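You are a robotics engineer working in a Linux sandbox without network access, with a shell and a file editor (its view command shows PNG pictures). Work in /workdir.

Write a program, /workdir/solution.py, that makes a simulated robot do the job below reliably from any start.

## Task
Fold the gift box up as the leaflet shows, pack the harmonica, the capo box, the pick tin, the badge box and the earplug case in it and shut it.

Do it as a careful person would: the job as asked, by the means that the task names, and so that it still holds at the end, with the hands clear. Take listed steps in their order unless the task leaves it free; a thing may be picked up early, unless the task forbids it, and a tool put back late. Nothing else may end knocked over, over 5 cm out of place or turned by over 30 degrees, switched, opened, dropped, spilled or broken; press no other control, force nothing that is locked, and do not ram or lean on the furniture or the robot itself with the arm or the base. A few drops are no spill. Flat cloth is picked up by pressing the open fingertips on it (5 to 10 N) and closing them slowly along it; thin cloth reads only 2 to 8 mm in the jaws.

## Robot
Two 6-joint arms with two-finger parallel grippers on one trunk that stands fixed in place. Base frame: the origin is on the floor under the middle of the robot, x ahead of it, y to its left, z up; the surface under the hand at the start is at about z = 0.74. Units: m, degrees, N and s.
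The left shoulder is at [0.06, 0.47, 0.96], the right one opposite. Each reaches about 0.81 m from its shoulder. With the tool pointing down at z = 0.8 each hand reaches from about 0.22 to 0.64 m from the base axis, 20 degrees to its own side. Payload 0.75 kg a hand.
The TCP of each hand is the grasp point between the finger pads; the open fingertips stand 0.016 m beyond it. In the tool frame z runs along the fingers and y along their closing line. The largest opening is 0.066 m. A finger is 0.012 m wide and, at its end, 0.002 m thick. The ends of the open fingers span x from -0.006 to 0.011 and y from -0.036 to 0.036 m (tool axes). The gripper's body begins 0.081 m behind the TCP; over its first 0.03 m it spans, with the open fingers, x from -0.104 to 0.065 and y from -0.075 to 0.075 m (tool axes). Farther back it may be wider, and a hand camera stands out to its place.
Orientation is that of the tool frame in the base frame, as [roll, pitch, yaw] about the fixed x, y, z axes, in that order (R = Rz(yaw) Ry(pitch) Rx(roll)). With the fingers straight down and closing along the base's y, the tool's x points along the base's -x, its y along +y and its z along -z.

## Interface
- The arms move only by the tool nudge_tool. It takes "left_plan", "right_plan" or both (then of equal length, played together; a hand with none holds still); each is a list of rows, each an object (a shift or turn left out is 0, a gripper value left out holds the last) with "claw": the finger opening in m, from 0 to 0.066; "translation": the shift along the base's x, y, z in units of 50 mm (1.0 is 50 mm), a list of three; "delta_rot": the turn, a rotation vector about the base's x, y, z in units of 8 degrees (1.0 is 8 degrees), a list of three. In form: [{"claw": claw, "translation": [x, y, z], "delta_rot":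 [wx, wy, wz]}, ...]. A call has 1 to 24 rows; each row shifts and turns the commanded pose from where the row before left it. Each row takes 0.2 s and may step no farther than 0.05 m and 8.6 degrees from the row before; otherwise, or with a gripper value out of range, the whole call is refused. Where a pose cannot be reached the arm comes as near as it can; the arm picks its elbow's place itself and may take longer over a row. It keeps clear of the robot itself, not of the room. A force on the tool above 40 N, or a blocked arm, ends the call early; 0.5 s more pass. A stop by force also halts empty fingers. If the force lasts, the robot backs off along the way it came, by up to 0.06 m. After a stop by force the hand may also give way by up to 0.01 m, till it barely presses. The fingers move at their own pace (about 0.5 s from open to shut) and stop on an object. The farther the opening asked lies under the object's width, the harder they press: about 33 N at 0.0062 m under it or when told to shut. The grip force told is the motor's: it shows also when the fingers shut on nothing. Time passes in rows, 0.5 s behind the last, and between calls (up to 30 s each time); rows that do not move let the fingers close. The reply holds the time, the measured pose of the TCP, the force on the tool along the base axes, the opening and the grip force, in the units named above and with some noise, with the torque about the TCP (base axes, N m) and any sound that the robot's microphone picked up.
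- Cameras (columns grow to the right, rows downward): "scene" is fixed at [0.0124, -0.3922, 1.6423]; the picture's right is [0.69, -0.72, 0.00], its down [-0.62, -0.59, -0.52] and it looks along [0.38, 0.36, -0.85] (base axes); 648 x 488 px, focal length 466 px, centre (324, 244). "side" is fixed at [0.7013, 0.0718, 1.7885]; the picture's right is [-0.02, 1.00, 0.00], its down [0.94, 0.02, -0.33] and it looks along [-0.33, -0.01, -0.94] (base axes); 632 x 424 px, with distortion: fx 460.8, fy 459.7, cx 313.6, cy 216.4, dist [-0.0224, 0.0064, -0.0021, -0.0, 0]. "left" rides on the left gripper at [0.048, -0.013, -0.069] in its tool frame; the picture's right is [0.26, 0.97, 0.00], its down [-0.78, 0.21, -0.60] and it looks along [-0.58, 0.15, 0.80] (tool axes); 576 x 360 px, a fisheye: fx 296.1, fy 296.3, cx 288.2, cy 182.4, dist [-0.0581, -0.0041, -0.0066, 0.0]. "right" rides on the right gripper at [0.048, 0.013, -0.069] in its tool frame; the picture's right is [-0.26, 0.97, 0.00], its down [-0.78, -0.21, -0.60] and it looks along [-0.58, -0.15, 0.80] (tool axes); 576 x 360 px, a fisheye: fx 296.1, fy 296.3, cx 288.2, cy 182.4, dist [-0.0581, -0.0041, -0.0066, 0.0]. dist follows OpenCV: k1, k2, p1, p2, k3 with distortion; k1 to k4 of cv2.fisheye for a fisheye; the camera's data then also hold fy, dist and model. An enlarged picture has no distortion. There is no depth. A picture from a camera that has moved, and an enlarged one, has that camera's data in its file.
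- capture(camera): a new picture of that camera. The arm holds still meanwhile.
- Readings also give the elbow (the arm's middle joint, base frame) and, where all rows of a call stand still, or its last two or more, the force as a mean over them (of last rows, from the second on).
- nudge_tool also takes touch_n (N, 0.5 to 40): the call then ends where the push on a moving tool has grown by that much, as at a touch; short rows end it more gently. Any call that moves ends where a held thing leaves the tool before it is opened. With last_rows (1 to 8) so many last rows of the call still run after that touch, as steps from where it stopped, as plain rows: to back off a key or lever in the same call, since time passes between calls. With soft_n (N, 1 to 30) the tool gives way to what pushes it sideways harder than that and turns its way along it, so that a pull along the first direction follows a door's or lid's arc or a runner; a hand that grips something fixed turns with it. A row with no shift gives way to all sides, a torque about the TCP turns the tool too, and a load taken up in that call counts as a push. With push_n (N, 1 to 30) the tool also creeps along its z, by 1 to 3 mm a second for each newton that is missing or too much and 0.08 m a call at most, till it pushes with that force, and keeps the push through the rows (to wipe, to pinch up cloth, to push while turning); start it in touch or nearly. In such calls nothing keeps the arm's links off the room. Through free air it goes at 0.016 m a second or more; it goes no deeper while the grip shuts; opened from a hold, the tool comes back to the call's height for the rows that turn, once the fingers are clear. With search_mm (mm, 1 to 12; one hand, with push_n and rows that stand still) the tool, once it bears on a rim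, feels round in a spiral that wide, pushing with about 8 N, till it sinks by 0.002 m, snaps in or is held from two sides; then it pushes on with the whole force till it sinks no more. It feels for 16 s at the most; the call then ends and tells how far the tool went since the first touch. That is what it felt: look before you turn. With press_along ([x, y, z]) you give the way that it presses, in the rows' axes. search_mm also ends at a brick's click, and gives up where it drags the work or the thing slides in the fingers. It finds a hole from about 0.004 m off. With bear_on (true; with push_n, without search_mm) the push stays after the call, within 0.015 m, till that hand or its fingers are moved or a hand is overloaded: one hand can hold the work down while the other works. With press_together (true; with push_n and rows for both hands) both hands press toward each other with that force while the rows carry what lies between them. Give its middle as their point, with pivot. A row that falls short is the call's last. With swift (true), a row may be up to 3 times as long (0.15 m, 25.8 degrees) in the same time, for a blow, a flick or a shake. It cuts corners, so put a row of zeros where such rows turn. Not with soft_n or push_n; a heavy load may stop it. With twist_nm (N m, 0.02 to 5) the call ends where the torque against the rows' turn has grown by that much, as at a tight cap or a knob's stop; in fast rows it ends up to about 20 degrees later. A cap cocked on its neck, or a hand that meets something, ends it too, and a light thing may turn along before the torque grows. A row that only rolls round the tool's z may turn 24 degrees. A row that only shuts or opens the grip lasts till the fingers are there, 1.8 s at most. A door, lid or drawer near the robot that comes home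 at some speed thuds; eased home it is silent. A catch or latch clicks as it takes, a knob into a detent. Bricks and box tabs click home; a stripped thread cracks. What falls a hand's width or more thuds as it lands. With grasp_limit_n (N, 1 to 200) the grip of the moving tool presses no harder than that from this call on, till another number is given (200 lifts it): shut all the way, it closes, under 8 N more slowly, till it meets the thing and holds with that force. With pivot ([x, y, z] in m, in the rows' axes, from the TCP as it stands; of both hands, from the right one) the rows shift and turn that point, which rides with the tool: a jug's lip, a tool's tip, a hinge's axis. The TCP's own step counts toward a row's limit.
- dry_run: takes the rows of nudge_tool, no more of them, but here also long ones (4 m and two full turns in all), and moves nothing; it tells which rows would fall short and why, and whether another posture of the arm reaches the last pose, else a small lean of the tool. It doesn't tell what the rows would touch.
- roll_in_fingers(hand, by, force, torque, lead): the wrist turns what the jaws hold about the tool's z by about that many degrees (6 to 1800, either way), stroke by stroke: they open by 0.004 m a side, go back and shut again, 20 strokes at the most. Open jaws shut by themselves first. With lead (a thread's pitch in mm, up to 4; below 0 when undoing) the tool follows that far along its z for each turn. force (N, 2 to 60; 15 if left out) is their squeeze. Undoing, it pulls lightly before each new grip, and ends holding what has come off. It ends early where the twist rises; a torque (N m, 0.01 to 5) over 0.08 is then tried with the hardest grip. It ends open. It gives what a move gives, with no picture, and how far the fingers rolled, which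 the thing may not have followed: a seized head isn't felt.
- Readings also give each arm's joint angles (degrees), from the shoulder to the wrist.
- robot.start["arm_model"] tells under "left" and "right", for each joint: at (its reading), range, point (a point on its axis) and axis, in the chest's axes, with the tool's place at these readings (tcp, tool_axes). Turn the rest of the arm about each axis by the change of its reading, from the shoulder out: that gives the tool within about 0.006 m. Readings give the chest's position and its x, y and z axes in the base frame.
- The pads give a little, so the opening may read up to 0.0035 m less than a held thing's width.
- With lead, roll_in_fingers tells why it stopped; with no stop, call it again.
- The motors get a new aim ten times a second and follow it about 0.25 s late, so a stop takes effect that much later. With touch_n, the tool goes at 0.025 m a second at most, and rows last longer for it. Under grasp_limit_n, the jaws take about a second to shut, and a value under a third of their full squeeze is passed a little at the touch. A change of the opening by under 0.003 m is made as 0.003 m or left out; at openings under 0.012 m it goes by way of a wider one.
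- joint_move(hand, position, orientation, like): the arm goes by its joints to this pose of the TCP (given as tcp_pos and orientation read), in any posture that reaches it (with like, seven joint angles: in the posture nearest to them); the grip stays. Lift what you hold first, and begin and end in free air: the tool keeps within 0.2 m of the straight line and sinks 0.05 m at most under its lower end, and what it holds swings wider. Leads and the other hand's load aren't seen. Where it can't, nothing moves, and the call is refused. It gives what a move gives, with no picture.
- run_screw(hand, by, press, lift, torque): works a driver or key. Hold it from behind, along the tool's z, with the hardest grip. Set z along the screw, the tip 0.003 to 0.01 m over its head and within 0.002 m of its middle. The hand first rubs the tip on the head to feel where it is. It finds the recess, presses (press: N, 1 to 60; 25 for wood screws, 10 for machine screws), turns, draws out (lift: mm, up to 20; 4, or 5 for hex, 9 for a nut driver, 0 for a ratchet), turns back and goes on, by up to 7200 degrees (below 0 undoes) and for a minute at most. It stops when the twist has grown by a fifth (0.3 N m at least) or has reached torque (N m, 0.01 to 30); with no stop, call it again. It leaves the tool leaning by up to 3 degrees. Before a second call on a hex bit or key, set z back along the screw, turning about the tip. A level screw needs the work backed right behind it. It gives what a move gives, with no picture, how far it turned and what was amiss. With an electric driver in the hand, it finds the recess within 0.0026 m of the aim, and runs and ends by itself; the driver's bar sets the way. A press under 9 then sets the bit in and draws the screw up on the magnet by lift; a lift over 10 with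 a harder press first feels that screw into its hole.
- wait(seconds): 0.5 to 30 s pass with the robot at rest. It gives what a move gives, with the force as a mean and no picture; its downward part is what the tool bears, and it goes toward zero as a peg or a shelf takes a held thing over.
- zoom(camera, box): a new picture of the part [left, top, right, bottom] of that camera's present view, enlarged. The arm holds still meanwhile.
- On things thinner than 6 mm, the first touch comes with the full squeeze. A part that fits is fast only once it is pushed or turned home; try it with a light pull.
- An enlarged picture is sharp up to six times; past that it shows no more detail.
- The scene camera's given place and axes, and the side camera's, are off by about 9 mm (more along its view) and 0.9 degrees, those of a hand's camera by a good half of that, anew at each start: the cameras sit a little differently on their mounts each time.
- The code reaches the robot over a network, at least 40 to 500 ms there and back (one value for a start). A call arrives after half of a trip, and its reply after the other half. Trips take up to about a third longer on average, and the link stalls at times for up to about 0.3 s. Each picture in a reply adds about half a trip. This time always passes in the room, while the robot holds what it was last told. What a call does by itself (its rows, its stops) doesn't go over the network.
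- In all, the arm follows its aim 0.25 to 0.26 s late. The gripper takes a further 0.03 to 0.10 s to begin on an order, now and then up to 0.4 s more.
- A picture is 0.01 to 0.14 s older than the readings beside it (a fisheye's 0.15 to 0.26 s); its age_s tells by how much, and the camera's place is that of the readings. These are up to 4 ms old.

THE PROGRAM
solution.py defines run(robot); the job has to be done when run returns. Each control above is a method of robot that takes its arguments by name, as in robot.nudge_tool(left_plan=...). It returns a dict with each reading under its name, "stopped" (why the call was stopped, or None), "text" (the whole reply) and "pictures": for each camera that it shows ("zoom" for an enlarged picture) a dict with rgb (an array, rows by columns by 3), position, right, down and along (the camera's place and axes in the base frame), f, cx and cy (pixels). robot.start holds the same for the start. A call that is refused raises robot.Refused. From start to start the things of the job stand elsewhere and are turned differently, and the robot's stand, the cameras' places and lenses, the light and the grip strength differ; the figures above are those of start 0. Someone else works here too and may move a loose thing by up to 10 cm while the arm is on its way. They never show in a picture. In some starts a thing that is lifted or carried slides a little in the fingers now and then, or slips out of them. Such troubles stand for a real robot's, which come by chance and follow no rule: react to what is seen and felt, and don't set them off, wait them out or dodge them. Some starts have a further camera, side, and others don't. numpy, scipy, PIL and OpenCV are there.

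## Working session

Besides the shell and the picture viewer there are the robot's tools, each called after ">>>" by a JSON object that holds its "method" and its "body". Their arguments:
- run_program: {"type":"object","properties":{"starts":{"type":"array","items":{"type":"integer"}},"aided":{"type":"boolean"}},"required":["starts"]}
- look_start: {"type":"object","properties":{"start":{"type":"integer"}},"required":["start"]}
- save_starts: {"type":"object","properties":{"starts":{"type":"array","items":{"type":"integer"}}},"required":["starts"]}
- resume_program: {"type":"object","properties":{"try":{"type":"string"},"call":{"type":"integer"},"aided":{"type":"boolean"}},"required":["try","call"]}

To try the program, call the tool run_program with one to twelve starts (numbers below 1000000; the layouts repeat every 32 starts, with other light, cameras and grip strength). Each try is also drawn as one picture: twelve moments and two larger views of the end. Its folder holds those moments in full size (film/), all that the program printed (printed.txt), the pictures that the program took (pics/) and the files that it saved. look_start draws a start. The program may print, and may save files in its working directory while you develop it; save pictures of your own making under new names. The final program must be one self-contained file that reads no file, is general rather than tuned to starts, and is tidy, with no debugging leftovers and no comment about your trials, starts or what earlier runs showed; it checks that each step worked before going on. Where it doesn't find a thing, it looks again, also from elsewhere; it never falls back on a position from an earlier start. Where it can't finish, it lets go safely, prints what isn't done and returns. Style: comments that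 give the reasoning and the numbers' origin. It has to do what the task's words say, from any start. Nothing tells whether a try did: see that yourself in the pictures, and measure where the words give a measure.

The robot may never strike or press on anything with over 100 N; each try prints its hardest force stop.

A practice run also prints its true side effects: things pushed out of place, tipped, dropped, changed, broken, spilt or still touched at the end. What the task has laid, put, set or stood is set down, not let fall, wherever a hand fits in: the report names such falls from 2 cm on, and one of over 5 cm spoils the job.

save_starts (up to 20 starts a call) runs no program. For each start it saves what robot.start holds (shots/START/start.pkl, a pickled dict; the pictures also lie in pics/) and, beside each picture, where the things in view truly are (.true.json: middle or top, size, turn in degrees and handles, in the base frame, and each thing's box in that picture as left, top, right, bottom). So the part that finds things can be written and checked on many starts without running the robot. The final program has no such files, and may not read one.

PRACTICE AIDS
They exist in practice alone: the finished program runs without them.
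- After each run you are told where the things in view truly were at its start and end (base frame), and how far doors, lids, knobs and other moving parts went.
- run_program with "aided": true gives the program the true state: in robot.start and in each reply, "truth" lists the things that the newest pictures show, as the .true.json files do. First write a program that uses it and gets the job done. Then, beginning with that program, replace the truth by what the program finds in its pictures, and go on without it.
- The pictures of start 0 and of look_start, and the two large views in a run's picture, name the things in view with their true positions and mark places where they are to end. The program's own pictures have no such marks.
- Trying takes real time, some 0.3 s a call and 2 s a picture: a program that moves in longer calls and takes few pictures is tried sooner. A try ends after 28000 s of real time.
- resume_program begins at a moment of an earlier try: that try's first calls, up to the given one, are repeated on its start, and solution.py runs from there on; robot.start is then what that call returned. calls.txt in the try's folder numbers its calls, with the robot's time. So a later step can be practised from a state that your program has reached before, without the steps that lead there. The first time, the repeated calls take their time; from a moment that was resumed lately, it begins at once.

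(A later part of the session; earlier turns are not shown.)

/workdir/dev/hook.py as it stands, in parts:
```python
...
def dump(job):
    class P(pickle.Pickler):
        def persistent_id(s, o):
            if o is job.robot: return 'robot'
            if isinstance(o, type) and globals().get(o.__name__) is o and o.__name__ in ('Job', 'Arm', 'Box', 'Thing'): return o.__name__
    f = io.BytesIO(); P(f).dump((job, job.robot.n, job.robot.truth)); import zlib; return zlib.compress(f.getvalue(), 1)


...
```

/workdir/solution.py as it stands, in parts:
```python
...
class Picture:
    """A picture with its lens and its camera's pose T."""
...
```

```bash
cd /workdir && cat src/e_bench.py
```

```text
# ---------------------------------------------------------------------------------------------- working on the box

DOWN, AWAY, TO_LID, TO_FRONT = (0, 0, -1), (1, 0, 0), (0, 1, 0), (0, -1, 0)
PLATFORM = (0.17, 0.835)  # x and z of the upper front edge of the platform that the arms stand on


class Bench(Rig):
    """What all the steps share: where the box is, moves in its axes, looking at it, holding it and sliding it."""

    def __init__(self, robot):
        super().__init__(robot)
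        self.box = self.front = self.rear = None  # the hands on the side of the front wall and of the lid
        self.wood = np.zeros(CELLS.shape[:2])  # votes for bare table, less those for anything else but card or fingers

    def note_table(self, picture):
        colour = picture.colour
        self.wood += from_above(picture, np.where(colour['wood'], 2, (colour['card'] | colour['dark']) - 1))

    def other(self, arm):
        return self.rear if arm is self.front else self.front

    def vector(self, v):
        return self.box.T[:3, :3] @ np.asarray(v, float)

    def point(self, place):
        return apply(self.box.T, np.asarray(place) / 1e3)

    def local(self, point):
        return apply(inverse(self.box.T), point) * 1e3

    def tips(self, place, along, top, finger=None, gap=0):
        """The tool's pose with the tips at a place on the box, the fingers along a direction and the tool's -x (which
        its camera looks toward) near `top`. With `finger`, it is the finger on that side that is at the place."""
        z, x = unit(self.vector(along)), -self.vector(top)
        x = unit(x - z * (x @ z))
        y = np.cross(z, x)
        offset = 0 if finger is None else np.sign(y @ self.vector(finger)) * gap / 2e3
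        return pose(self.point(place) - y * offset, np.array([x, y, z]).T)

    def outward(self, arm, place, lean):
        """A direction for the fingers that leans the wrist back toward its shoulder, which spares the arm's reach."""
        c, s = cos_sin(lean)
        return unit((place - self.local(SHOULDER[arm.hand])) * [1, 1, 0]) * s - UP * c

    def lifted(self, poses, height=0.0):
        """The poses raised to this height at least, and so that the open gripper is 25 mm over card and platform;
        more over the lid, whose place adds up the errors of three creases."""
        card, hand = self.box.relief(), gripper(OPEN)
        card += 0.2 * np.maximum(card - TABLE - 0.06, 0)
        relief = np.where(CELLS[..., 0] < PLATFORM[0] + 0.02, PLATFORM[1], card)
        lifts = [max((relief[cells(points)] + 0.025 - points[:, 2]).max(), TABLE + height - T[2, 3], 0)
                 for T in poses for points in [apply(T, hand)]]
        return [pose(UP * max(lifts[max(i - 1, 0):i + 2])) @ T for i, T in enumerate(poses)]

    def route(self, arm, goal, height=0.06):
        """A joint path up, across and down to the goal. It goes down at half speed, since a stop comes 0.25 s late."""
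        poses = self.lifted([arm.at(q) for q in (arm.aim, *arm.swing(goal, 0.035))], height)
        rows = int(apart(poses[-1], goal)[0] / 0.02) + 1
        return arm.line(poses + [blend(poses[-1], goal, (i + 1) / rows) for i in range(rows)], step=0.04, angle=10)

    def go(self, arm, goal, claw=None, height=0.06):
        if arm.force.any():
            self.rise(arm, 0.02)
        if claw is not None and abs(arm.gap - claw) > 2:
            self.claw(arm, claw)
        self.move(arm, self.route(arm, goal, height), free=True)

    def parked(self, arm):
        side = SIDE[arm.hand]
        return pose([0.27, 0.40 * side, 0.98], pointing(-18 * side, 0))

    def at_work(self, *arms):
        return [arm for arm in arms if apart(arm.goal(), self.parked(arm))[0] > 0.012]

    def park(self, *arms):
        if paths := {arm: self.route(arm, self.parked(arm), 0.12) for arm in self.at_work(*arms)}:
            self.play(paths, free=True)

    def rise(self, arm, by=0.03):
        """Stops pressing and goes straight up."""
        self.line(arm, pose(UP * by) @ arm.goal(), step=0.01, force=np.zeros(3))

    def back_off(self, arm):
        """Frees a hand wherever it is: it eases its push, lets go and draws back along its fingers, then up. Its
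        command may be unknown, and is taken anew from where each of these moves ends."""
        def draw_back(by):
            arm.sure = False
            self.line(arm, arm.goal() @ pose(-UP * by), step=0.01, free=True)

        for action in (lambda: self.push(arm, 0, 2), lambda: arm.gap > 1.2 and self.claw(arm, arm.gap + 22),
                       lambda: draw_back(0.02), lambda: draw_back(0.025), lambda: self.rise(arm, 0.04)):
            try:
                action()
            except Trouble:
                continue

    def attempt(self, what, arm, action, done, tries=3):
        """Repeats the action till the check passes."""
        for _ in range(tries):
            try:
                action()
            except Trouble as trouble:
                print(f'{what}: {trouble}')
                self.back_off(arm)
            if done():
                return
            print(f'{what}: not done yet')
        raise Trouble(f'could not {what}')

    def locate(self, arm, *names, picture=None, within=0):
        """Corrects the box's pose and the named creases from where the hand is; tells whether the picture fitted."""
        box, share = fit_box(self.box, picture or self.view(arm), names, arm.now()[:3, 3], within)
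        if share > 0.6:
            self.box = box
        return share > 0.6

    def look(self, arm, y, *names, top=None):
        """Looks at the box from over its middle line. If that picture does not fit, the box may have been moved, so
        the hand looks from higher up and the search widens."""
        top, back = top or (TO_LID if arm is self.front else TO_FRONT), -1 if arm is self.front else 1
        for place, within in (((0, y, 130), 0), ((-50, y + 40 * back, 190), 120), ((20, y + 70 * back, 220), 180)):
            leans = (self.tips(place, self.outward(arm, place, lean), top) for lean in range(0, 41, 5))
            self.go(arm, next((T for T in leans if arm.stretch(T) < EASY_STRETCH - 0.02), self.parked(arm)), OPEN)
            if self.locate(arm, *names, within=within):
                return
        raise Trouble('lost sight of the box')

    def hold(self, arm, place, along, newtons):
        """Presses the box on the table with the shut fingertips."""
        self.go(arm, self.tips(place + UP * 12, along, AWAY), claw=0)
        self.line(arm, self.tips(place + UP * 2, along, AWAY), step=0.005)
        arm.contact = np.zeros(3)
        self.push(arm, newtons)

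    def slide(self, target, arm):
        """Brings the box to a pose, and then leaves it to one arm. Both hands press on it, since their fingertips grip
        the card better than the table does. The farther apart they stand, the better they turn it, so each takes the
        outermost panel that still lies flat."""
        def drag():
            start, held, angle = self.box.T, {}, self.box.angle
            for hand, y in ((self.rear, 295 if angle['flap'] < 8 else 225),
                            (self.front, -165 if angle['inner'] < 8 else -100 if angle['front'] < 8 else -5)):
                aside = np.clip((0.4 - self.point((0, y, 0))[0]) * 1e3, -40, 40)  # keeps the gripper off the platform
                spot = np.array([aside * (abs(y) > 150), y, 0])
                for lean in range(0, 41, 4):
                    along = self.outward(hand, spot, lean)
                    held[hand] = inverse(start) @ self.tips(spot + UP * 2, along, AWAY)
                    if max(hand.stretch(T @ held[hand]) for T in (start, target)) < EASY_STRETCH - 0.012:
                        break
                self.hold(hand, spot, along, 6)
            ways, pulls = {hand: ((target - start) @ T)[:3, 3] for hand, T in held.items()}, {}
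            for hand, way in ways.items():
                # The table's friction, about 0.7 of the push, would bend the arm back by a centimetre. An arm that
                # stretches out also loses some 7 N of its push to the friction in its joints.
                stretching = way[:2] @ unit((hand.goal()[:3, 3] - SHOULDER[hand.hand])[:2]) / 0.015
                pulls[hand] = 4.5 * way / max(np.linalg.norm(way), 0.012) - (6 + 7 * np.clip(stretching, 0, 1)) * UP
            shares = np.linspace(0, 1, 5 + int(max(map(np.linalg.norm, ways.values())) / 0.008))[1:]
            for part in (shares[:2], shares[2:]):
                self.play({hand: hand.line([blend(start, target, share) @ T for share in part], 1, 90)
                           for hand, T in held.items()}, force=pulls)
            self.play({hand: [hand.aim] * 2 for hand in held}, force=dict.fromkeys(held, -5 * UP))
            self.box.T = target

        def there():
            distance, angle = apart(self.box.T, target)
            return distance < 0.011 and angle < 3.5

        def seen_there():
            for hand in self.arms.values():
                self.rise(hand, 0.02)
            self.park(self.other(arm))
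            self.look(arm, -130 if arm is self.front else 180)
            return there()

        if not there():
            self.attempt('slide the box', arm, drag, seen_there, tries=6)

    # ---- finding the blank and calibrating on it

    def find_box(self):
        """Finds the flat blank; a true match scores over 0.55."""
        cameras = list(self.robot.start['pictures'])
        pictures = [Picture(self.robot.start['pictures'][name]) for name in cameras]
        for arm in (None, *self.arms.values()):
            if arm:
                self.park(*self.arms.values())
                self.move(arm, arm.swing(pose([0.3, 0.12 * SIDE[arm.hand], 1.03], pointing(0, 0))), free=True)
                self.wait(0.5)
                pictures = [self.capture(name) for name in cameras]
            self.box, quality = find_blank(pictures)
            if quality > 0.5:
                hands = [self.arms['right'], self.arms['left']]
                self.front, self.rear = hands if self.box.T[1, 1] > 0 else hands[::-1]
                return
        raise Trouble('the flat box is not to be seen')

    def calibrate_arms(self):
        """The readings are out by millimetres and degrees, more than the folds allow. Each hand photographs the blank
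        from poses that vary all its joints; its own fingers in those pictures tell where their tips are."""
        reference, shots, views, from_tips = Box(self.box.T), [], [], {}
        told = {hand: arm.camera for hand, arm in self.arms.items()}
        middle = self.point((0, 65, 0))
        self.park(*self.arms.values())
        for hand, arm in self.arms.items():
            side, pictures, count = SIDE[hand], [], len(shots)
            # from the blank's middle: x, y toward the arm, height; lean, sideways lean, spin. The last four are spares.
            for dx, dy, z, lean, aside, spin in (
                    (-0.03, 0.22, 0.19, 0, 0, 0), (-0.05, 0.10, 0.12, 10, 0, -70), (0.03, 0.12, 0.08, 15, 0, 80),
                    (-0.02, 0.10, 0.08, 15, 25, 20), (-0.08, 0.04, 0.08, 15, -25, -20), (-0.12, 0.16, 0.06, -8, 0, 10),
                    (0.0, 0.08, 0.12, 25, 0, -120), (-0.06, 0.15, 0.14, 5, 15, -30), (-0.1, 0.1, 0.1, 10, -15, 50),
                    (-0.02, 0.14, 0.16, 10, 0, 110), (-0.08, 0.18, 0.12, 0, 0, 30)):
                if len(pictures) >= 7 and len(shots) - count >= 6:
                    break
                place = np.array([np.clip(middle[0] + dx, 0.27, 0.46), middle[1] + dy * side, TABLE + z])
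                facing = turn(UP * heading(place - SHOULDER[hand])) @ turn([aside * side, 0, 0])
                poses = (pose(place, facing @ pointing(0, lean + more, spin * side)) for more in range(0, 45, 5))
                goal = next((T for T in poses if arm.stretch(T) < 0.58 and arm.joints(T) is not None), None)
                if goal is None:
                    continue
                self.move(arm, arm.swing(goal), free=True)
                pictures.append(self.view(arm))
                views.append((arm, arm.q, pictures[-1]))
                pictures[-1].T = reference.T @ inverse(self.box.T) @ pictures[-1].T
                if shot := camera_from_blank(pictures[-1], reference):
                    shots.append((hand, arm.q, *shot))
                    self.box.T, found = calibrate(shots, reference, told)
                    for other in self.arms.values():
                        other.zero, other.camera = found[other.hand]
            self.park(arm)
            # The fingertips' middle lies 4 mm along the tool's x from the TCP.
            from_tips[hand], share = camera_from_fingers(pictures, arm.gap / 1e3, pose([-0.004, 0, -TIPS]) @ told[hand])
            if len(shots) - count < 4 or share < 0.5:
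                raise Trouble(f'could not calibrate the {hand} arm')
        for hand, arm in self.arms.items():
            arm.tool = arm.camera @ inverse(from_tips[hand])
        for arm, q, picture in views:
            picture.T = forward(arm.hand, q + arm.zero) @ arm.camera
            self.note_table(picture)
```

View /workdir/tmp/m223.png

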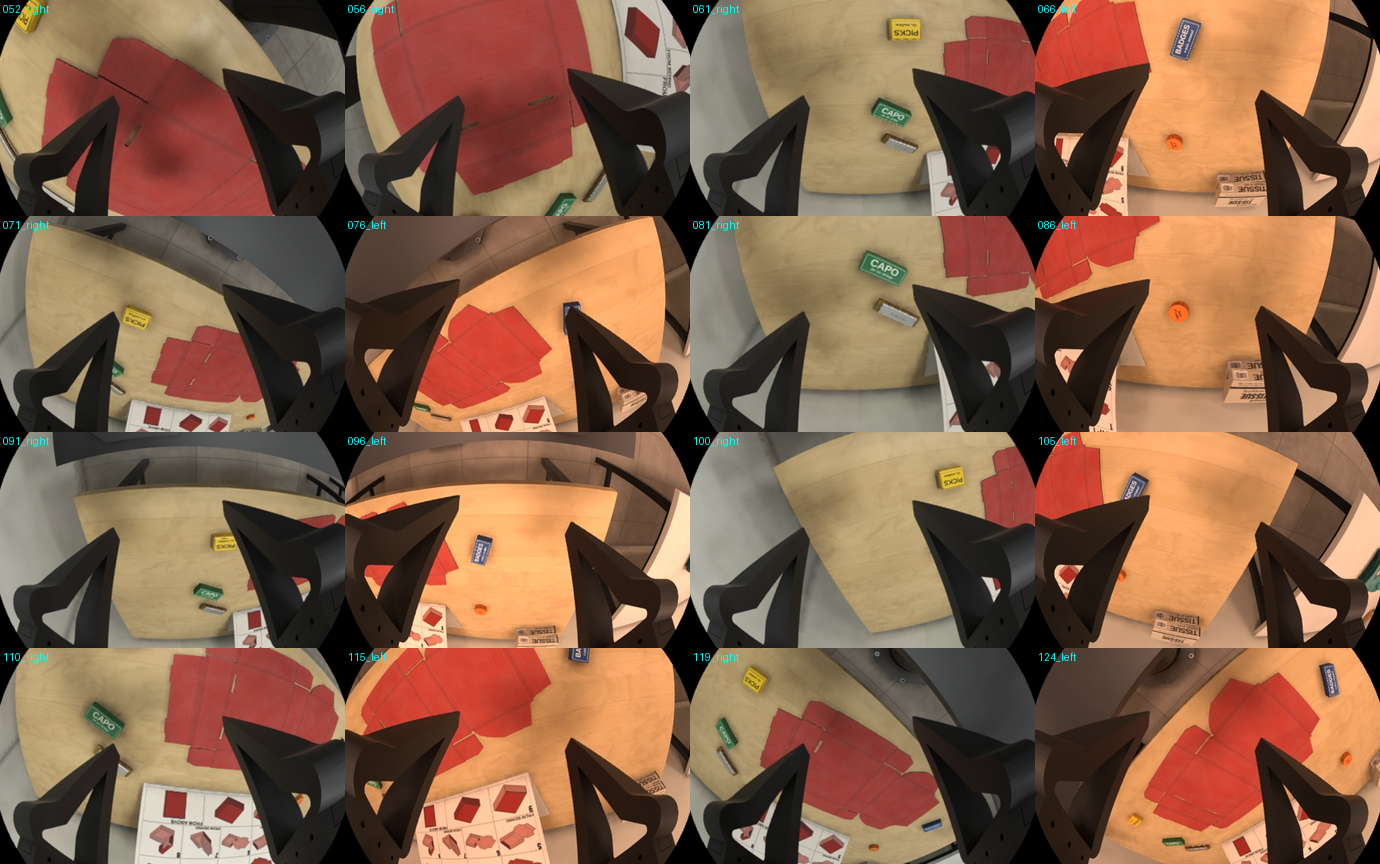

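View /workdir/tmp/m212.png

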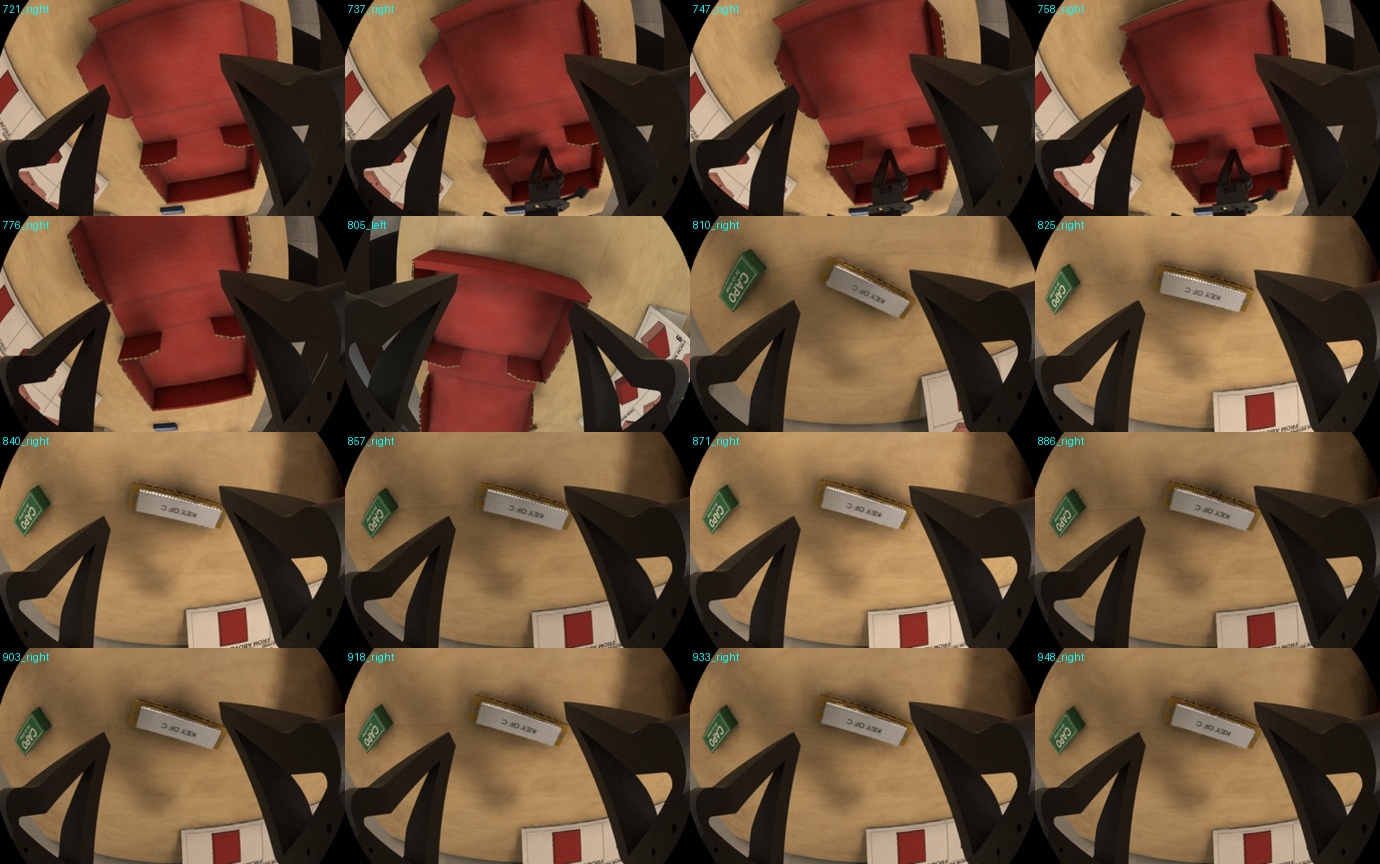

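```bash
cd /workdir && cat src/c_blank.py; cat tmp/col2.py; ls runs | tail -30
```

```text
# ------------------------------------------------------------------------------------------------- the box's model

def mirrored(outline):
    return [(-x, y) for x, y in outline[::-1]]


def symmetric(outline):
    return outline + mirrored(outline)


# The flat blank as measured in enlarged pictures (mm). The card is 3 mm thick and bends about its middle layer.
# name: the panel that it hangs on, a point of its crease, the axis about which it folds up, its outline
CARD = 3
SIDE_WALL = [(96.5, -74), (149.6, -74), (149.6, 74), (96.5, 74)]
BACK_EAR = [(100, 73.3), (147.8, 73.3), (147.8, 113.6), (137.7, 133.3), (100, 133.3)]
FRONT_EAR = [(x, -y) for x, y in BACK_EAR[::-1]]
WING = [(91.8, 136.5), (94, 136.6), (101, 138.3), (110, 143.8), (119.3, 154), (128, 167.5), (137.2, 185.4),
        (137.2, 248.6), (91.8, 266.9)]
TAB = [(37.6, -191.3), (68.6, -191.3), (71.3, -188.2), (35, -188.2)]
PANELS = {
    'floor': (None, None, None, symmetric([(96.5, -76.5), (96.5, 76.5)])),
    'far side': ('floor', (96.5, 0), (0, -1), SIDE_WALL),
    'near side': ('floor', (-96.5, 0), (0, 1), mirrored(SIDE_WALL)),
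    'far front ear': ('far side', (0, -73.3), (-1, 0), FRONT_EAR),
    'near front ear': ('near side', (0, -73.3), (-1, 0), mirrored(FRONT_EAR)),
    'far back ear': ('far side', (0, 73.3), (1, 0), BACK_EAR),
    'near back ear': ('near side', (0, 73.3), (1, 0), mirrored(BACK_EAR)),
    'front': ('floor', (0, -76.5), (-1, 0), symmetric([(98.2, -131), (98.2, -76.5)])),
    'top': ('front', (0, -129.5), (-1, 0), symmetric([(94, -136.4), (94, -129.5)])),
    'inner': ('top', (0, -136.4), (-1, 0), symmetric([(90.7, -188.2), (94, -136.4)])),
    'far tab': ('inner', (0, 0), (1, 0), TAB),
    'near tab': ('inner', (0, 0), (1, 0), mirrored(TAB)),
    'back': ('floor', (0, 76.5), (1, 0), symmetric([(96.7, 76.5), (96.7, 130.3)])),
    'lid': ('back', (0, 129.6), (1, 0), symmetric([(93, 129.6), (93, 273.6)])),
    'far wing': ('lid', (91.8, 0), (0, -1), WING),
    'near wing': ('lid', (-91.8, 0), (0, 1), mirrored(WING)),
    'flap': ('lid', (0, 272.7), (1, 0), symmetric([(87.5, 272.7), (75.7, 318)])),
}
OUTLINES = {name: np.array(panel[3]) / 1e3 for name, panel in PANELS.items()}
NEAR, FAR = -1, 1
WHICH = {NEAR: 'near ', FAR: 'far '}


def prism(outline):
    """A panel's bounding planes (normal, offset), and points every 4 mm along its rim with their outward normals."""
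    edges = np.roll(outline, -1, 0) - outline
    lengths = np.linalg.norm(edges, axis=1)
    normals = np.c_[edges[:, 1], -edges[:, 0], 0 * lengths] / lengths[:, None]
    planes = np.r_[np.c_[normals, (normals[:, :2] * outline).sum(1)], [[0, 0, 1, CARD / 1e3], [0, 0, -1, 0]]]
    rim = [np.r_[corner + edge * t / length, 0, normal]
           for corner, edge, length, normal in zip(outline, edges, lengths, normals) if length > 0.006
           for t in np.linspace(0.002, length - 0.002, max(2, int(length / 0.004)))]
    return planes, np.array(rim)


PRISMS = {name: prism(outline) for name, outline in OUTLINES.items()}


class Box:
    """The box's pose T and the angle of each crease (0 is flat). T is a mirror image if the lid lies to the right."""

    def __init__(self, T=np.eye(4), angle=None):
        self.T, self.angle = T, {**dict.fromkeys(PANELS, 0.0), **(angle or {})}

    @staticmethod
    def lying(x, y, yaw):
        T = on_table(x, y, yaw)
        return Box(T @ np.diag([np.sign(T[0, 0]), 1, 1, 1]))

    def changed(self, shift=(0, 0, 0), angle=None):
        """The box slid by x and y (mm) and turned on the table, with some creases at other angles."""
        T = pose([shift[0] / 1e3, shift[1] / 1e3, 0]) @ about(self.T[:3, 3], UP * shift[2]) @ self.T
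        return Box(T, {**self.angle, **(angle or {})})

    def frames(self):
        """For each panel, the pose that takes its points in the flat blank to where they are now."""
        frames = {None: self.T}
        for name, (parent, point, axis, _) in PANELS.items():
            frames[name] = frames[parent]
            if self.angle[name]:
                frames[name] = frames[name] @ about(np.r_[point, CARD / 2] / 1e3, np.r_[axis, 0] * self.angle[name])
        del frames[None]
        return frames

    def place(self, panels, points):
        frames = np.array(list(self.frames().values()))[panels]
        return np.einsum('nij,nj->ni', frames[:, :3, :3], points) + frames[:, :3, 3]

    def outlines(self):
        return [apply(frame, np.c_[OUTLINES[name], 0 * OUTLINES[name][:, 0]]) for name, frame in self.frames().items()]

    def points(self):
        """Points all over the card."""
        rims = [apply(frame, PRISMS[name][1][:, :3]) for name, frame in self.frames().items()]
        return np.concatenate([ring for rim in rims for ring in np.linspace(rim, rim.mean(0), 8)])

    def relief(self):
        """A map of how high the card reaches within 24 mm of each cell."""
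        heights, points = np.zeros(CELLS.shape[:2], 'f'), self.points()
        np.maximum.at(heights, cells(points), points[:, 2])
        return cv2.dilate(heights, cv2.getStructuringElement(cv2.MORPH_ELLIPSE, (25, 25)))

    def clearance(self, points):
        """About how far the nearest of the points is from the card."""
        return min((apply(inverse(frame), points) @ PRISMS[name][0][:, :3].T - PRISMS[name][0][:, 3]).max(1).min()
                   for name, frame in self.frames().items())

    def covers(self, eye, rays):
        """Which of the rays from the eye meet the card."""
        met = np.zeros(len(rays), bool)
        for name, frame in self.frames().items():
            planes = PRISMS[name][0]
            normals = planes[:, :3] @ frame[:3, :3].T
            slope = rays @ normals.T + 1e-12
            distance = (planes[:, 3] - normals @ (eye - frame[:3, 3])) / slope
            met |= np.where(slope < 0, distance, 0).max(1) < np.where(slope > 0, distance, 9).min(1)
        return met

    def silhouette(self, picture, T):
        """Points of the silhouette as seen from T: their panel, place in the flat blank, pixel and outward normal."""
        parts = []
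        for i, (name, frame) in enumerate(self.frames().items()):
            rim, eye = PRISMS[name][1], apply(inverse(frame), T[:3, 3])
            edge_seen = ((eye - rim[:, :3]) * rim[:, 3:]).sum(1) > 0
            for z, outward, face_seen in ((CARD / 1e3, UP, eye[2] > CARD / 1e3), (0, -UP, eye[2] < 0)):
                flat, normal = np.split(rim[edge_seen != face_seen] + [0, 0, z, 0, 0, 0], 2, axis=1)
                parts.append((np.full(len(flat), i), flat, apply(frame, flat),
                              np.cross(UP, normal) @ frame[:3, :3].T, (normal + outward) @ frame[:3, :3].T))
        panels, flat, points, along, outward = map(np.concatenate, zip(*parts))
        pixels = picture.project(points, T)
        normals = edge_normals(picture.project(points + along * 1e-4, T) - pixels,
                               picture.project(points + outward * 1e-4, T) - pixels)
        ok = (pixels > 3).all(1) & (pixels < np.array(picture.rgb.shape[1::-1]) - 4).all(1)
        ok &= (points - T[:3, 3]) @ T[:3, 2] > 0.02
        for beyond in (1, 5):
            ok[ok] = ~self.covers(T[:3, 3], picture.rays(pixels[ok] + normals[ok] * beyond, T))
        return panels[ok], flat[ok], pixels[ok], normals[ok]

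    def agreement(self, picture, T):
        """The pixels where card is both expected and seen, less those where it is expected and table is seen."""
        if 'evidence' not in picture.colour:
            picture.colour['evidence'] = card_evidence(picture)[::2, ::2]
        mask = np.zeros(picture.colour['evidence'].shape, np.uint8)
        for name, frame in self.frames().items():
            for z in (0, CARD / 1e3):
                rim = apply(frame, PRISMS[name][1][:, :3] + UP * z)
                cv2.fillPoly(mask, [np.round(picture.project(rim, T) * 8).astype('i')], 1, shift=4)
        return float(picture.colour['evidence'][mask > 0].sum())


def card_evidence(picture):
    return (picture.colour['card'] * 1.0 - picture.colour['wood']).astype('f')


def edge_normals(along, outward):
    normals = along[:, ::-1] * [1, -1] / (np.linalg.norm(along, axis=1, keepdims=True) + 1e-12)
    return normals * np.sign((outward * normals).sum(1))[:, None]


def across(pixels, normals, reach):
    """Half-pixel steps along the normals, and the pixels there."""
    steps = np.arange(-reach, reach + 0.1, 0.5)
    return steps, pixels[:, None] + steps[:, None] * normals[:, None]


def strongest(rise, steps):
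    """Where each row of brightness rises peaks, and whether the peak stands out of the grain (4 grey levels)."""
    k, rows = np.clip(rise.argmax(1), 1, rise.shape[1] - 2), np.arange(len(rise))
    a, b, c = rise[rows, k - 1], rise[rows, k], rise[rows, k + 1]
    offset = steps[k] + np.clip((a - c) / np.minimum(a - 2 * b + c, -1e-6) / 4, -0.25, 0.25)
    return offset[:, None], (b >= a) & (b >= c) & (b > 4)


def card_edges(picture, pixels, normals, reach):
    """The nearby points where red card gives way to something light; the green channel shows that step best."""
    r, g, b = picture.smooth.transpose(2, 0, 1)
    steps, spots = across(pixels, normals, reach + 5)
    green = picture.sample(g, spots)
    red = picture.sample((g < 0.55 * r) & (b < 0.65 * r) & (r > 35) & ~picture.colour['orange'], spots) > 0.5
    light = picture.sample((g > 0.64 * r) & (g > 0.45 * np.percentile(g, 90)), spots) > 0.5
    rise = (green[:, 11:-9] - green[:, 9:-11]) * (red[:, :-20] | red[:, 4:-16]) * light[:, 16:-4]
    offset, ok = strongest(rise, steps[10:-10])
    return pixels + offset * normals, ok


def find_blank(pictures):
    """The flat blank's rough pose from all the pictures together, and the quality of the match (1 at best)."""
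    total = sum(from_above(picture, card_evidence(picture)) for picture in pictures)
    seen = sum(from_above(picture, abs(card_evidence(picture))) for picture in pictures)
    evidence, outlines = (total / (seen + 0.1)).astype('f'), list(OUTLINES.values())
    yaw = best_match(evidence, outlines, range(0, 360, 6), rim=12)[3]
    quality, *place = best_match(evidence, outlines, yaw + np.arange(-4, 5), rim=12)
    return Box.lying(*place), quality


def fit_box(box, picture, names, anchor, within=0):
    """Slides the box and turns the named creases till the model lies on the picture. The first search goes by the red
    area, from anywhere `within` so many mm, the second by its edges. Gives the box and the share of them that fit."""
    def changed(start, x):
        # Two angles of a panel can give the same outline. At rest only the ears are ever bent back, and no crease
        # stays far past square.
        return start.changed(x[:3], {name: np.clip(start.angle[name] + d, -70 if 'ear' in name.split() else -2, 102)
                                     for name, d in zip(names, x[3:])})

    def coarse(x):  # the penalty keeps what the picture does not show at its expected value
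        return changed(box, x).agreement(picture, picture.T) - 2 * (abs(x) * ([1, 1, 2] + [0.3] * len(names))).sum()

    guesses = [np.r_[shift, np.zeros(1 + len(names))] for shift in product(range(-within, within + 1, 30), repeat=2)]
    start = changed(box, climb(coarse, max(guesses, key=coarse), [12, 12, 4] + [24] * len(names))[0])

    def eye(x):
        return picture.T @ pose(x[-6:-3] / 1e3, turn(x[-3:]))

    def misfit(x):
        e = ((picture.project(changed(start, x).place(panels, flat), eye(x)) - found) * normals).sum(1)
        e /= max(reach / 6, 0.7)
        return np.r_[np.sign(e) * np.sqrt(np.log1p(e * e)), x / spread]

    # The calibrated camera may still be out by some 0.7 mm and 0.25 degrees.
    spread = np.r_[8, 8, 3, [12] * len(names), [0.7] * 3, [0.25] * 3]
    x = np.zeros(len(spread))
    for reach in (16, 10, 6, 3):
        panels, flat, pixels, normals = changed(start, x).silhouette(picture, eye(x))
        found, ok = card_edges(picture, pixels, normals, reach) if len(pixels) else (pixels, np.zeros(0, bool))
        if ok.sum() < 25:
            return box, 0.0
        panels, flat, found, normals = panels[ok], flat[ok], found[ok], normals[ok]
        result = least_squares(misfit, x, xtol=1e-4, ftol=1e-4, x_scale=spread)
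        x = result.x
    # What the fit blamed on the camera holds for the fingers too, so the box is told as it lies from them.
    slip = apply(picture.T @ inverse(eye(x)), anchor) - anchor
    return changed(start, x).changed([*slip[:2] * 1e3, 0]), (abs(result.fun[:-len(x)]) < 1.25).mean()


# ------------------------------------------------------------------------------------------------------- calibration

def camera_from_blank(picture, box):
    """The camera's pose as the flat blank's outline tells it, the point that it was turned about and the covariance."""
    hub = apply(picture.T, [0, 0, 0.1])

    def eye(x):
        return pose(x[:3]) @ about(hub, x[3:]) @ picture.T

    def misfit(x):
        return np.r_[((picture.project(points, eye(x)) - found) * normals).sum(1) / max(reach / 6, 0.5),
                     x[:3] / 0.03, x[3:] / 7]

    x = np.zeros(6)
    x[[0, 1, 5]] = climb(lambda v: box.agreement(picture, eye(np.r_[v[:2], 0, 0, 0, v[2]])) - 500 * abs(v[:2]).sum(),
                         np.zeros(3), [0.016, 0.016, 3])[0]
    for reach in (40, 28, 16, 8, 4, 3):
        panels, flat, pixels, normals = box.silhouette(picture, eye(x))
        found, ok = card_edges(picture, pixels, normals, reach) if len(pixels) else (pixels, np.zeros(0, bool))
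        if ok.sum() < 50:
            return None
        points, found, normals = box.place(panels, flat)[ok], found[ok], normals[ok]
        result = least_squares(misfit, x, loss='cauchy', x_scale=[1e-3] * 3 + [0.3] * 3, xtol=1e-4)
        x = result.x
    if (abs(result.fun[:-6]) < 1.4).mean() < 0.8:
        return None
    return eye(x), hub, np.linalg.inv(result.jac.T @ result.jac)


def camera_from_fingers(pictures, gap, guess):
    """The camera's pose as seen from the fingertips, from the outline of the dark fingers in the pictures' mean."""
    points, along, inside = [], [], []
    for side in (1, -1):
        for a, b, count in (((1, 1, 1), (1, 25, 1), 16), ((0, 0, 1), (0, 0, -1), 12), ((0, 1, -1), (0, 30, -1), 16)):
            a, b = (finger_point(side, outer, back, gap * 1e3 - 0.4, edge) / 1e3 for outer, back, edge in (a, b))
            points += list(np.linspace(a, b, count) if count == 16 else np.linspace(a, b, count + 2)[1:-1])
            along += [(b - a) * 0.01] * count
            inside += [[0, side * (gap / 2 + 0.003), -0.012]] * count
    points, picture = np.array(points), pictures[0]
    bright = np.mean([p.smooth[..., 0] for p in pictures], 0)

    def eye(x):
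        return pose(x[:3]) @ about(guess[:3, 3], x[3:]) @ guess

    def misfit(x):  # the camera is told better in angle than in place, so the angle is kept stiff at first
        return np.r_[((picture.project(points, eye(x)) - found) * normals).sum(1)[ok] / max(reach / 6, 0.5),
                     x[:3] / 0.01, x[3:] / (0.5 if reach < 10 else 0.05)]

    x = np.zeros(6)
    for reach in (35, 25, 15, 8, 4, 3):
        pixels = picture.project(points, eye(x))
        normals = edge_normals(picture.project(points + along, eye(x)) - pixels,
                               pixels - picture.project(inside, eye(x)))
        steps, spots = across(pixels, normals, reach + 1)
        profile = picture.sample(bright, spots)
        offset, ok = strongest(profile[:, 2:] - profile[:, :-2], steps[1:-1])
        found = pixels + offset * normals
        result = least_squares(misfit, x, loss='cauchy', x_scale=[1e-3] * 3 + [0.3] * 3)
        x = result.x
    return eye(x), (abs(result.fun[:-6]) < 1.5).sum() / len(points)


def calibrate(shots, box, mounts):
    """Finds the blank's pose, the joints' zero errors and the cameras' mounts that explain all the shots at once.
    A shot is the hand, its joint readings and what camera_from_blank gave; `mounts` are the mounts as told."""
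    def unpack(x):
        T = pose(UP * x[2] / 1e3) @ box.changed(x[[0, 1, 3]]).T
        return T, {hand: (np.r_[v[:5], 0], pose(v[5:8] / 1e3) @ mounts[hand] @ pose(R=turn(v[8:])))
                   for hand, v in zip(mounts, x[4:].reshape(-1, 11))}

    def misfit(x):
        T, arms = unpack(x)
        rows = []
        for (hand, q, camera, hub, _), weight in zip(shots, weights):
            error = box.T @ inverse(T) @ forward(hand, q + arms[hand][0]) @ arms[hand][1] @ inverse(camera)
            rows += list(weight @ np.r_[apply(error, hub) - hub, turn_vector(error[:3, :3])])
        return np.r_[rows, x / spread] / 2

    # Play in the joints adds some 0.5 mm and 0.12 degrees to each shot's own uncertainty.
    weights = [np.linalg.cholesky(np.linalg.inv(shot[4] + np.diag([0.0005] * 3 + [0.12] * 3) ** 2)).T for shot in shots]
    spread = np.r_[20, 20, 1, 3, np.tile([3] * 5 + [12] * 3 + [3] * 3, len(mounts))]
    return unpack(least_squares(misfit, np.zeros(len(spread)), loss='soft_l1').x)


import pickle,sys,json,glob
exec(open('tmp/lay.py').read().split("if __name__")[0])
cols={'harmonica':(120,120,120),'capo box':(0,160,0),'pick tin':(0,200,220),'badge box':(220,60,0),'earplug case':(0,120,255),'gift box':(0,0,200)}
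plot=np.full((800,1400,3),255,np.uint8); W=[]
for n in range(32):
    s=pickle.load(open(f'shots/{n}/start.pkl','rb'))
    for c in ('left','right'):
        im=cv2.GaussianBlur(s['pictures'][c]['rgb'].astype('f'),(0,0),0.8)+6; a=np.log(im[...,0]/im[...,1]); b=np.log(im[...,2]/im[...,1]); v=np.log(im[...,1])
        m=(a>-0.05)&(a<0.45)&(b<-0.12)&(im[...,1]>60); m[250:]=0; m[:,:100]=0; m[:,476:]=0; aw,bw,vw=np.median(a[m]),np.median(b[m]),np.median(v[m]); W.append((aw,bw,np.exp(vw),*(np.percentile(b[m],[2,98])-bw)))
        def draw(A,B,V,col):
            for x,y,z in zip(A-aw,B-bw,V-vw):
                if z>-1.3: cv2.circle(plot,(int(400+x*230),int(400-y*230)),0,col)
                cv2.circle(plot,(int(1250+z*200),int(400-y*230)),0,col)
        k=np.random.choice(m.sum(),100); 
        for t in json.load(open(f'shots/{n}/pics/000_{c}.true.json'))['things']:
            if t['name'] in cols and 'box' in t:
                l,u,r,d=t['box']; q=0.25 if t['name']!='gift box' else 0.45; S=np.s_[int(u+(d-u)*q):int(d-(d-u)*q):2,int(l+(r-l)*q):int(r-(r-l)*q):2]
                if r-l>25 and d-u>25: draw(a[S].ravel(),b[S].ravel(),v[S].ravel(),cols[t['name']])
        draw(a[m][k],b[m][k],v[m][k],(255,0,255))
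for i in np.arange(-1.5,1.6,0.5): cv2.line(plot,(int(400+i*230),0),(int(400+i*230),800),(200,200,200)); cv2.line(plot,(0,int(400+i*230)),(1400,int(400+i*230)),(200,200,200)); cv2.line(plot,(int(1250+i*200),0),(int(1250+i*200),800),(200,200,200))
cv2.imwrite('tmp/a.png',plot); print(np.percentile(W,[0,5,50,95,100],axis=0).round(2))
077_start139
078_start139
079_start139
080_start200
080_start201
080_start202
080_start203
080_start204
080_start205
080_start206
080_start207
080_start208
080_start209
080_start210
080_start211
081_start202
081_start209
081_start211
082_start212
082_start213
082_start214
082_start215
082_start216
082_start217
082_start218
082_start219
082_start220
082_start221
082_start222
082_start223
```

```bash
cd /workdir && cat > tmp/chk1.py <<'EOF'
import sys,json,glob,os
sys.path.insert(0,'/workdir')
import numpy as np, cv2
import solution as S
def load(f):
    d=json.load(open(f[:-4]+'.json')); d['rgb']=cv2.imread(f)[...,::-1].copy(); return S.Picture(d)
if __name__=='__main__':
  for f in ['066_left','086_left','096_left','124_left','061_right']:
    p=load(f'runs/082_start223/pics/{f}.png')
    r,g,b=np.log(p.smooth+6).transpose(2,0,1); a,bb=r-g,b-g
    woody=(a>0.03)&(a<0.32)&(bb>-0.55)&(bb<-0.21)&(g>4.1)
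    sl=np.s_[120:160,270:300] if f!='086_left' else np.s_[60:100,270:300]
    print(f,'woody px',woody.sum(),'ref',[round(float(np.median(c[woody])),2) for c in (a,bb,g)] if woody.sum() else None,'table patch',np.median(p.smooth[sl].reshape(-1,3),0),round(float(np.median(a[sl])),2),round(float(np.median(bb[sl])),2),{k:int(v.sum()) for k,v in p.colour.items()})
EOF
python3 tmp/chk1.py; cat runs/082_start212/printed.txt | head -30; head -c 600 runs/082_start223/pics/066_left.json; echo; grep -n "" runs/082_start212/calls.txt | sed -n '808,860p' | cut -c1-260
```

```text
066_left woody px 35264 ref [0.27, -0.26, 4.86] table patch [237.76962 159.27873  95.88932] 0.39 -0.48 {'dark': 31394, 'card': 20205, 'orange': 1148, 'yellow': 16, 'green': 0, 'blue': 945, 'pale': 1091, 'wood': 59999, 'brass': 87383}
086_left woody px 42299 ref [0.27, -0.26, 4.94] table patch [225.5776  151.03958  91.17436] 0.39 -0.48 {'dark': 41531, 'card': 15638, 'orange': 1730, 'yellow': 21, 'green': 0, 'blue': 0, 'pale': 0, 'wood': 60719, 'brass': 86001}
096_left woody px 69454 ref [0.29, -0.26, 4.89] table patch [254.76053 187.38817 115.20122] 0.3 -0.47 {'dark': 34174, 'card': 3671, 'orange': 522, 'yellow': 129, 'green': 117, 'blue': 602, 'pale': 508, 'wood': 76512, 'brass': 37238}
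124_left woody px 15028 ref [0.28, -0.25, 4.94] table patch [182.62161   61.475388  44.500565] 1.0 -0.35 {'dark': 45215, 'card': 40162, 'orange': 1806, 'yellow': 529, 'green': 360, 'blue': 423, 'pale': 632, 'wood': 41759, 'brass': 63483}
061_right woody px 85364 ref [0.13, -0.32, 5.03] table patch [178.04726  155.70715  111.970345] 0.13 -0.32 {'dark': 55315, 'card': 15630, 'orange': 0, 'yellow': 1973, 'green': 1832, 'blue': 0, 'pale': 45081, 'wood': 84768, 'brass': 596}
slide the box: not done yet
raise the near side: not done yet
raise the far side: not done yet
move the harmonica: stopped in row 7 (right hand): the held thing left the tool; the commanded pose is now the measured one
move the harmonica: the harmonica is not between the fingers
move the harmonica: the harmonica is not between the fingers
move the harmonica: the harmonica is not between the fingers
move the harmonica: the harmonica is not between the fingers
move the harmonica: the harmonica is not between the fingers
move the harmonica: the harmonica is not between the fingers
move the harmonica: the harmonica is not between the fingers
move the harmonica: the harmonica is not between the fingers
move the harmonica: the harmonica is not between the fingers
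Stopped: could not move the harmonica. Not done: pack the harmonica; pack the capo box; pack the pick tin; pack the badge box; pack the earplug case; shut the box.
{"position": [0.3467, 0.3869, 1.0512], "right": [-0.0743, 0.9971, -0.0133], "down": [0.7868, 0.0668, 0.6135], "along": [0.6127, 0.0352, -0.7896], "f": 296.1, "cx": 288.2, "cy": 182.4, "fy": 296.3, "dist": [-0.0581, -0.0041, -0.0066, 0.0], "model": "fisheye", "age_s": 0.231}
808:808 1628.4 s nudge_tool
809:809 1631.2 s nudge_tool
810:810 1632.0 s nudge_tool
811:811 1632.7 s nudge_tool
812:812 1634.1 s nudge_tool
813:813 1635.8 s nudge_tool
814:814 1636.8 s nudge_tool
815:815 1637.7 s nudge_tool
816:816 1638.7 s nudge_tool
817:817 1639.8 s nudge_tool
818:818 1641.2 s nudge_tool
819:819 1642.2 s nudge_tool
820:820 1644.9 s nudge_tool
821:821 1646.0 s wait
822:822 1646.0 s capture
823:823 1648.0 s nudge_tool
824:824 1650.8 s nudge_tool
825:825 1651.5 s nudge_tool
826:826 1652.9 s nudge_tool
827:827 1653.6 s nudge_tool
828:828 1654.5 s nudge_tool
829:829 1655.9 s nudge_tool
830:830 1656.8 s nudge_tool
831:831 1657.8 s nudge_tool
832:832 1658.8 s nudge_tool
833:833 1659.9 s nudge_tool
834:834 1661.3 s nudge_tool
835:835 1662.2 s nudge_tool
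836:836 1665.0 s nudge_tool
837:837 1666.1 s wait
838:838 1666.1 s capture
839:839 1668.0 s nudge_tool
840:840 1670.8 s nudge_tool
841:841 1671.6 s nudge_tool
842:842 1672.9 s nudge_tool
843:843 1673.7 s nudge_tool
844:844 1675.2 s nudge_tool
845:845 1676.2 s nudge_tool
846:846 1677.2 s nudge_tool
847:847 1678.1 s nudge_tool
848:848 1679.3 s nudge_tool
849:849 1680.6 s nudge_tool
850:850 1681.6 s nudge_tool
851:851 1684.4 s nudge_tool
852:852 1685.4 s wait
853:853 1685.5 s capture
854:854 1687.5 s nudge_tool
855:855 1690.3 s nudge_tool
856:856 1691.6 s nudge_tool
857:857 1692.4 s nudge_tool
858:858 1693.1 s nudge_tool
859:859 1694.5 s nudge_tool
860:860 1695.4 s nudge_tool
```

```bash
cd /workdir && cat > tmp/chk2.py <<'EOF'
import sys,json,glob,os,re,pickle
sys.path.insert(0,'/workdir'); sys.path.insert(0,'/workdir/tmp')
import numpy as np, cv2
import solution as S
from chk1 import load
seen={}
for d in sorted(glob.glob('runs/*_start*')):
    n=int(d.split('start')[1]); fs=sorted(glob.glob(d+'/pics/*.png'))
    if len(fs)>len(seen.get(n,('',[]))[1]): seen[n]=(d,fs)
rows=[]
for n,(d,fs) in sorted(seen.items()):
    for cam in ('left','right'):
        mine=[f for f in fs if f.endswith(cam+'.png')][:9:2]
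        out=[]
        for f in mine:
            p=load(f); r,g,b=np.log(p.smooth+6).transpose(2,0,1); a,bb=r-g,b-g
            px=np.stack(np.meshgrid(np.arange(0,576,4),np.arange(0,360,4)),-1).astype(float)
            rays=p.rays(px); t=(p.T[2,3]-0.74)/np.maximum(-rays[...,2],1e-3); xy=p.T[:2,3]+rays[...,:2]*t[...,None]
            tab=(xy[...,0]>0.3)&(xy[...,0]<0.68)&(abs(xy[...,1])<0.5)
            a,bb,g,r=a[::4,::4],bb[::4,::4],g[::4,::4],r[::4,::4]
            if tab.sum()<200: continue
            top=np.percentile(g[tab],95)
            w=tab&(g>top-0.45)&(a<0.55); c=tab&(a>np.median(a[w])+0.42)&(g>3.3) if w.sum()>50 else None
            if w.sum()>50 and c.sum()>50: out.append([np.median(a[w]),np.median(bb[w]),np.median(g[w]),np.median(a[c]),np.median(bb[c]),np.median(g[c]),(np.exp(r[w])>258).mean()])
        if out: rows.append((n,cam,*np.median(out,0),*np.ptp(np.array(out)[:,:2],axis=0)))
pickle.dump(rows,open('tmp/casts.pkl','wb'))
A=np.array([r[2:] for r in rows]); print(len(rows)); print('wa wb wg ca cb cg clip ptpa ptpb'); print(np.percentile(A,[0,1,5,25,50,75,95,99,100],axis=0).round(2))
for k in (0,1):
    for i in list(A[:,k].argsort()[:4])+list(A[:,k].argsort()[-5:]): print(k,rows[i][:2],A[i].round(2))
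EOF
time python3 tmp/chk2.py
```

```text
182
wa wb wg ca cb cg clip ptpa ptpb
[[ 0.   -0.46  4.77  0.75 -0.27  3.91  0.    0.    0.  ]
 [ 0.09 -0.45  4.87  0.77 -0.23  3.99  0.    0.    0.  ]
 [ 0.11 -0.42  4.93  0.8  -0.21  4.08  0.    0.    0.01]
 [ 0.15 -0.38  5.06  0.84 -0.18  4.18  0.    0.    0.02]
 [ 0.17 -0.35  5.12  0.86 -0.15  4.25  0.    0.01  0.03]
 [ 0.2  -0.32  5.18  0.89 -0.12  4.34  0.    0.01  0.04]
 [ 0.23 -0.28  5.28  0.93 -0.07  4.43  0.01  0.02  0.05]
 [ 0.26 -0.26  5.37  0.96 -0.05  4.51  0.26  0.03  0.06]
 [ 0.38 -0.22  5.56  1.07 -0.01  4.79  0.91  0.07  0.07]]
0 (203, 'left') [ 0.   -0.34  5.56  0.76 -0.16  4.79  0.91  0.02  0.06]
0 (222, 'right') [ 0.07 -0.22  5.31  0.75 -0.01  4.51  0.    0.02  0.04]
0 (207, 'left') [ 0.09 -0.31  5.2   0.78 -0.11  4.32  0.    0.    0.02]
0 (204, 'right') [ 0.1  -0.32  5.15  0.78 -0.1   4.3   0.    0.01  0.04]
0 (122, 'left') [ 0.24 -0.37  5.14  0.94 -0.17  4.29  0.    0.    0.01]
0 (84, 'left') [ 0.24 -0.4   5.12  0.93 -0.2   4.28  0.    0.01  0.02]
0 (221, 'left') [ 0.26 -0.43  5.06  0.96 -0.23  4.17  0.    0.    0.01]
0 (94, 'right') [ 0.27 -0.39  5.07  0.96 -0.17  4.21  0.    0.01  0.03]
0 (223, 'left') [ 0.38 -0.46  5.12  1.07 -0.27  4.23  0.19  0.01  0.02]
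1 (223, 'left') [ 0.38 -0.46  5.12  1.07 -0.27  4.23  0.19  0.01  0.02]
1 (58, 'right') [ 0.22 -0.46  4.92  0.91 -0.24  4.08  0.    0.02  0.03]
1 (0, 'right') [ 0.21 -0.44  5.11  0.89 -0.23  4.33  0.    0.01  0.06]
1 (61, 'left') [ 0.2  -0.44  5.08  0.89 -0.22  4.24  0.    0.01  0.02]
1 (43, 'left') [ 0.14 -0.27  5.18  0.83 -0.06  4.26  0.    0.    0.02]
1 (40, 'left') [ 0.15 -0.27  5.14  0.85 -0.07  4.17  0.    0.    0.01]
1 (210, 'right') [ 0.15 -0.26  5.25  0.83 -0.07  4.43  0.    0.02  0.03]
1 (210, 'left') [ 0.1  -0.23  5.36  0.79 -0.04  4.47  0.    0.01  0.01]
1 (222, 'right') [ 0.07 -0.22  5.31  0.75 -0.01  4.51  0.    0.02  0.04]
real	0m22.863s
user	0m20.550s
sys	0m0.413s
```

>>> {"method": "save_starts", "body": {"starts": [5000,5001,5002,5003,5004,5005,5006,5007,5008,5009,5010,5011,5012,5013,5014,5015,5016,5017,5018,5019]}}

```text
shots/5000: start.pkl, pics/000_scene.true.json, pics/000_right.true.json, pics/000_left.true.json, pics/000_side.true.json
shots/5001: start.pkl, pics/000_scene.true.json, pics/000_right.true.json, pics/000_left.true.json, pics/000_side.true.json
shots/5002: start.pkl, pics/000_scene.true.json, pics/000_right.true.json, pics/000_left.true.json, pics/000_side.true.json
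shots/5003: start.pkl, pics/000_scene.true.json, pics/000_right.true.json, pics/000_left.true.json, pics/000_side.true.json
shots/5004: start.pkl, pics/000_scene.true.json, pics/000_right.true.json, pics/000_left.true.json, pics/000_side.true.json
shots/5005: start.pkl, pics/000_scene.true.json, pics/000_right.true.json, pics/000_left.true.json, pics/000_side.true.json
shots/5006: start.pkl, pics/000_scene.true.json, pics/000_right.true.json, pics/000_left.true.json, pics/000_side.true.json
shots/5007: start.pkl, pics/000_scene.true.json, pics/000_right.true.json, pics/000_left.true.json, pics/000_side.true.json
shots/5008: start.pkl, pics/000_scene.true.json, pics/000_right.true.json, pics/000_left.true.json, pics/000_side.true.json
shots/5009: start.pkl, pics/000_scene.true.json, pics/000_right.true.json, pics/000_left.true.json, pics/000_side.true.json
shots/5010: start.pkl, pics/000_scene.true.json, pics/000_right.true.json, pics/000_left.true.json, pics/000_side.true.json
shots/5011: start.pkl, pics/000_scene.true.json, pics/000_right.true.json, pics/000_left.true.json, pics/000_side.true.json
shots/5012: start.pkl, pics/000_scene.true.json, pics/000_right.true.json, pics/000_left.true.json, pics/000_side.true.json
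shots/5013: start.pkl, pics/000_scene.true.json, pics/000_right.true.json, pics/000_left.true.json, pics/000_side.true.json
shots/5014: start.pkl, pics/000_scene.true.json, pics/000_right.true.json, pics/000_left.true.json, pics/000_side.true.json
shots/5015: start.pkl, pics/000_scene.true.json, pics/000_right.true.json, pics/000_left.true.json, pics/000_side.true.json
shots/5016: start.pkl, pics/000_scene.true.json, pics/000_right.true.json, pics/000_left.true.json, pics/000_side.true.json
shots/5017: start.pkl, pics/000_scene.true.json, pics/000_right.true.json, pics/000_left.true.json, pics/000_side.true.json
shots/5018: start.pkl, pics/000_scene.true.json, pics/000_right.true.json, pics/000_left.true.json, pics/000_side.true.json
shots/5019: start.pkl, pics/000_scene.true.json, pics/000_right.true.json, pics/000_left.true.json, pics/000_side.true.json
```

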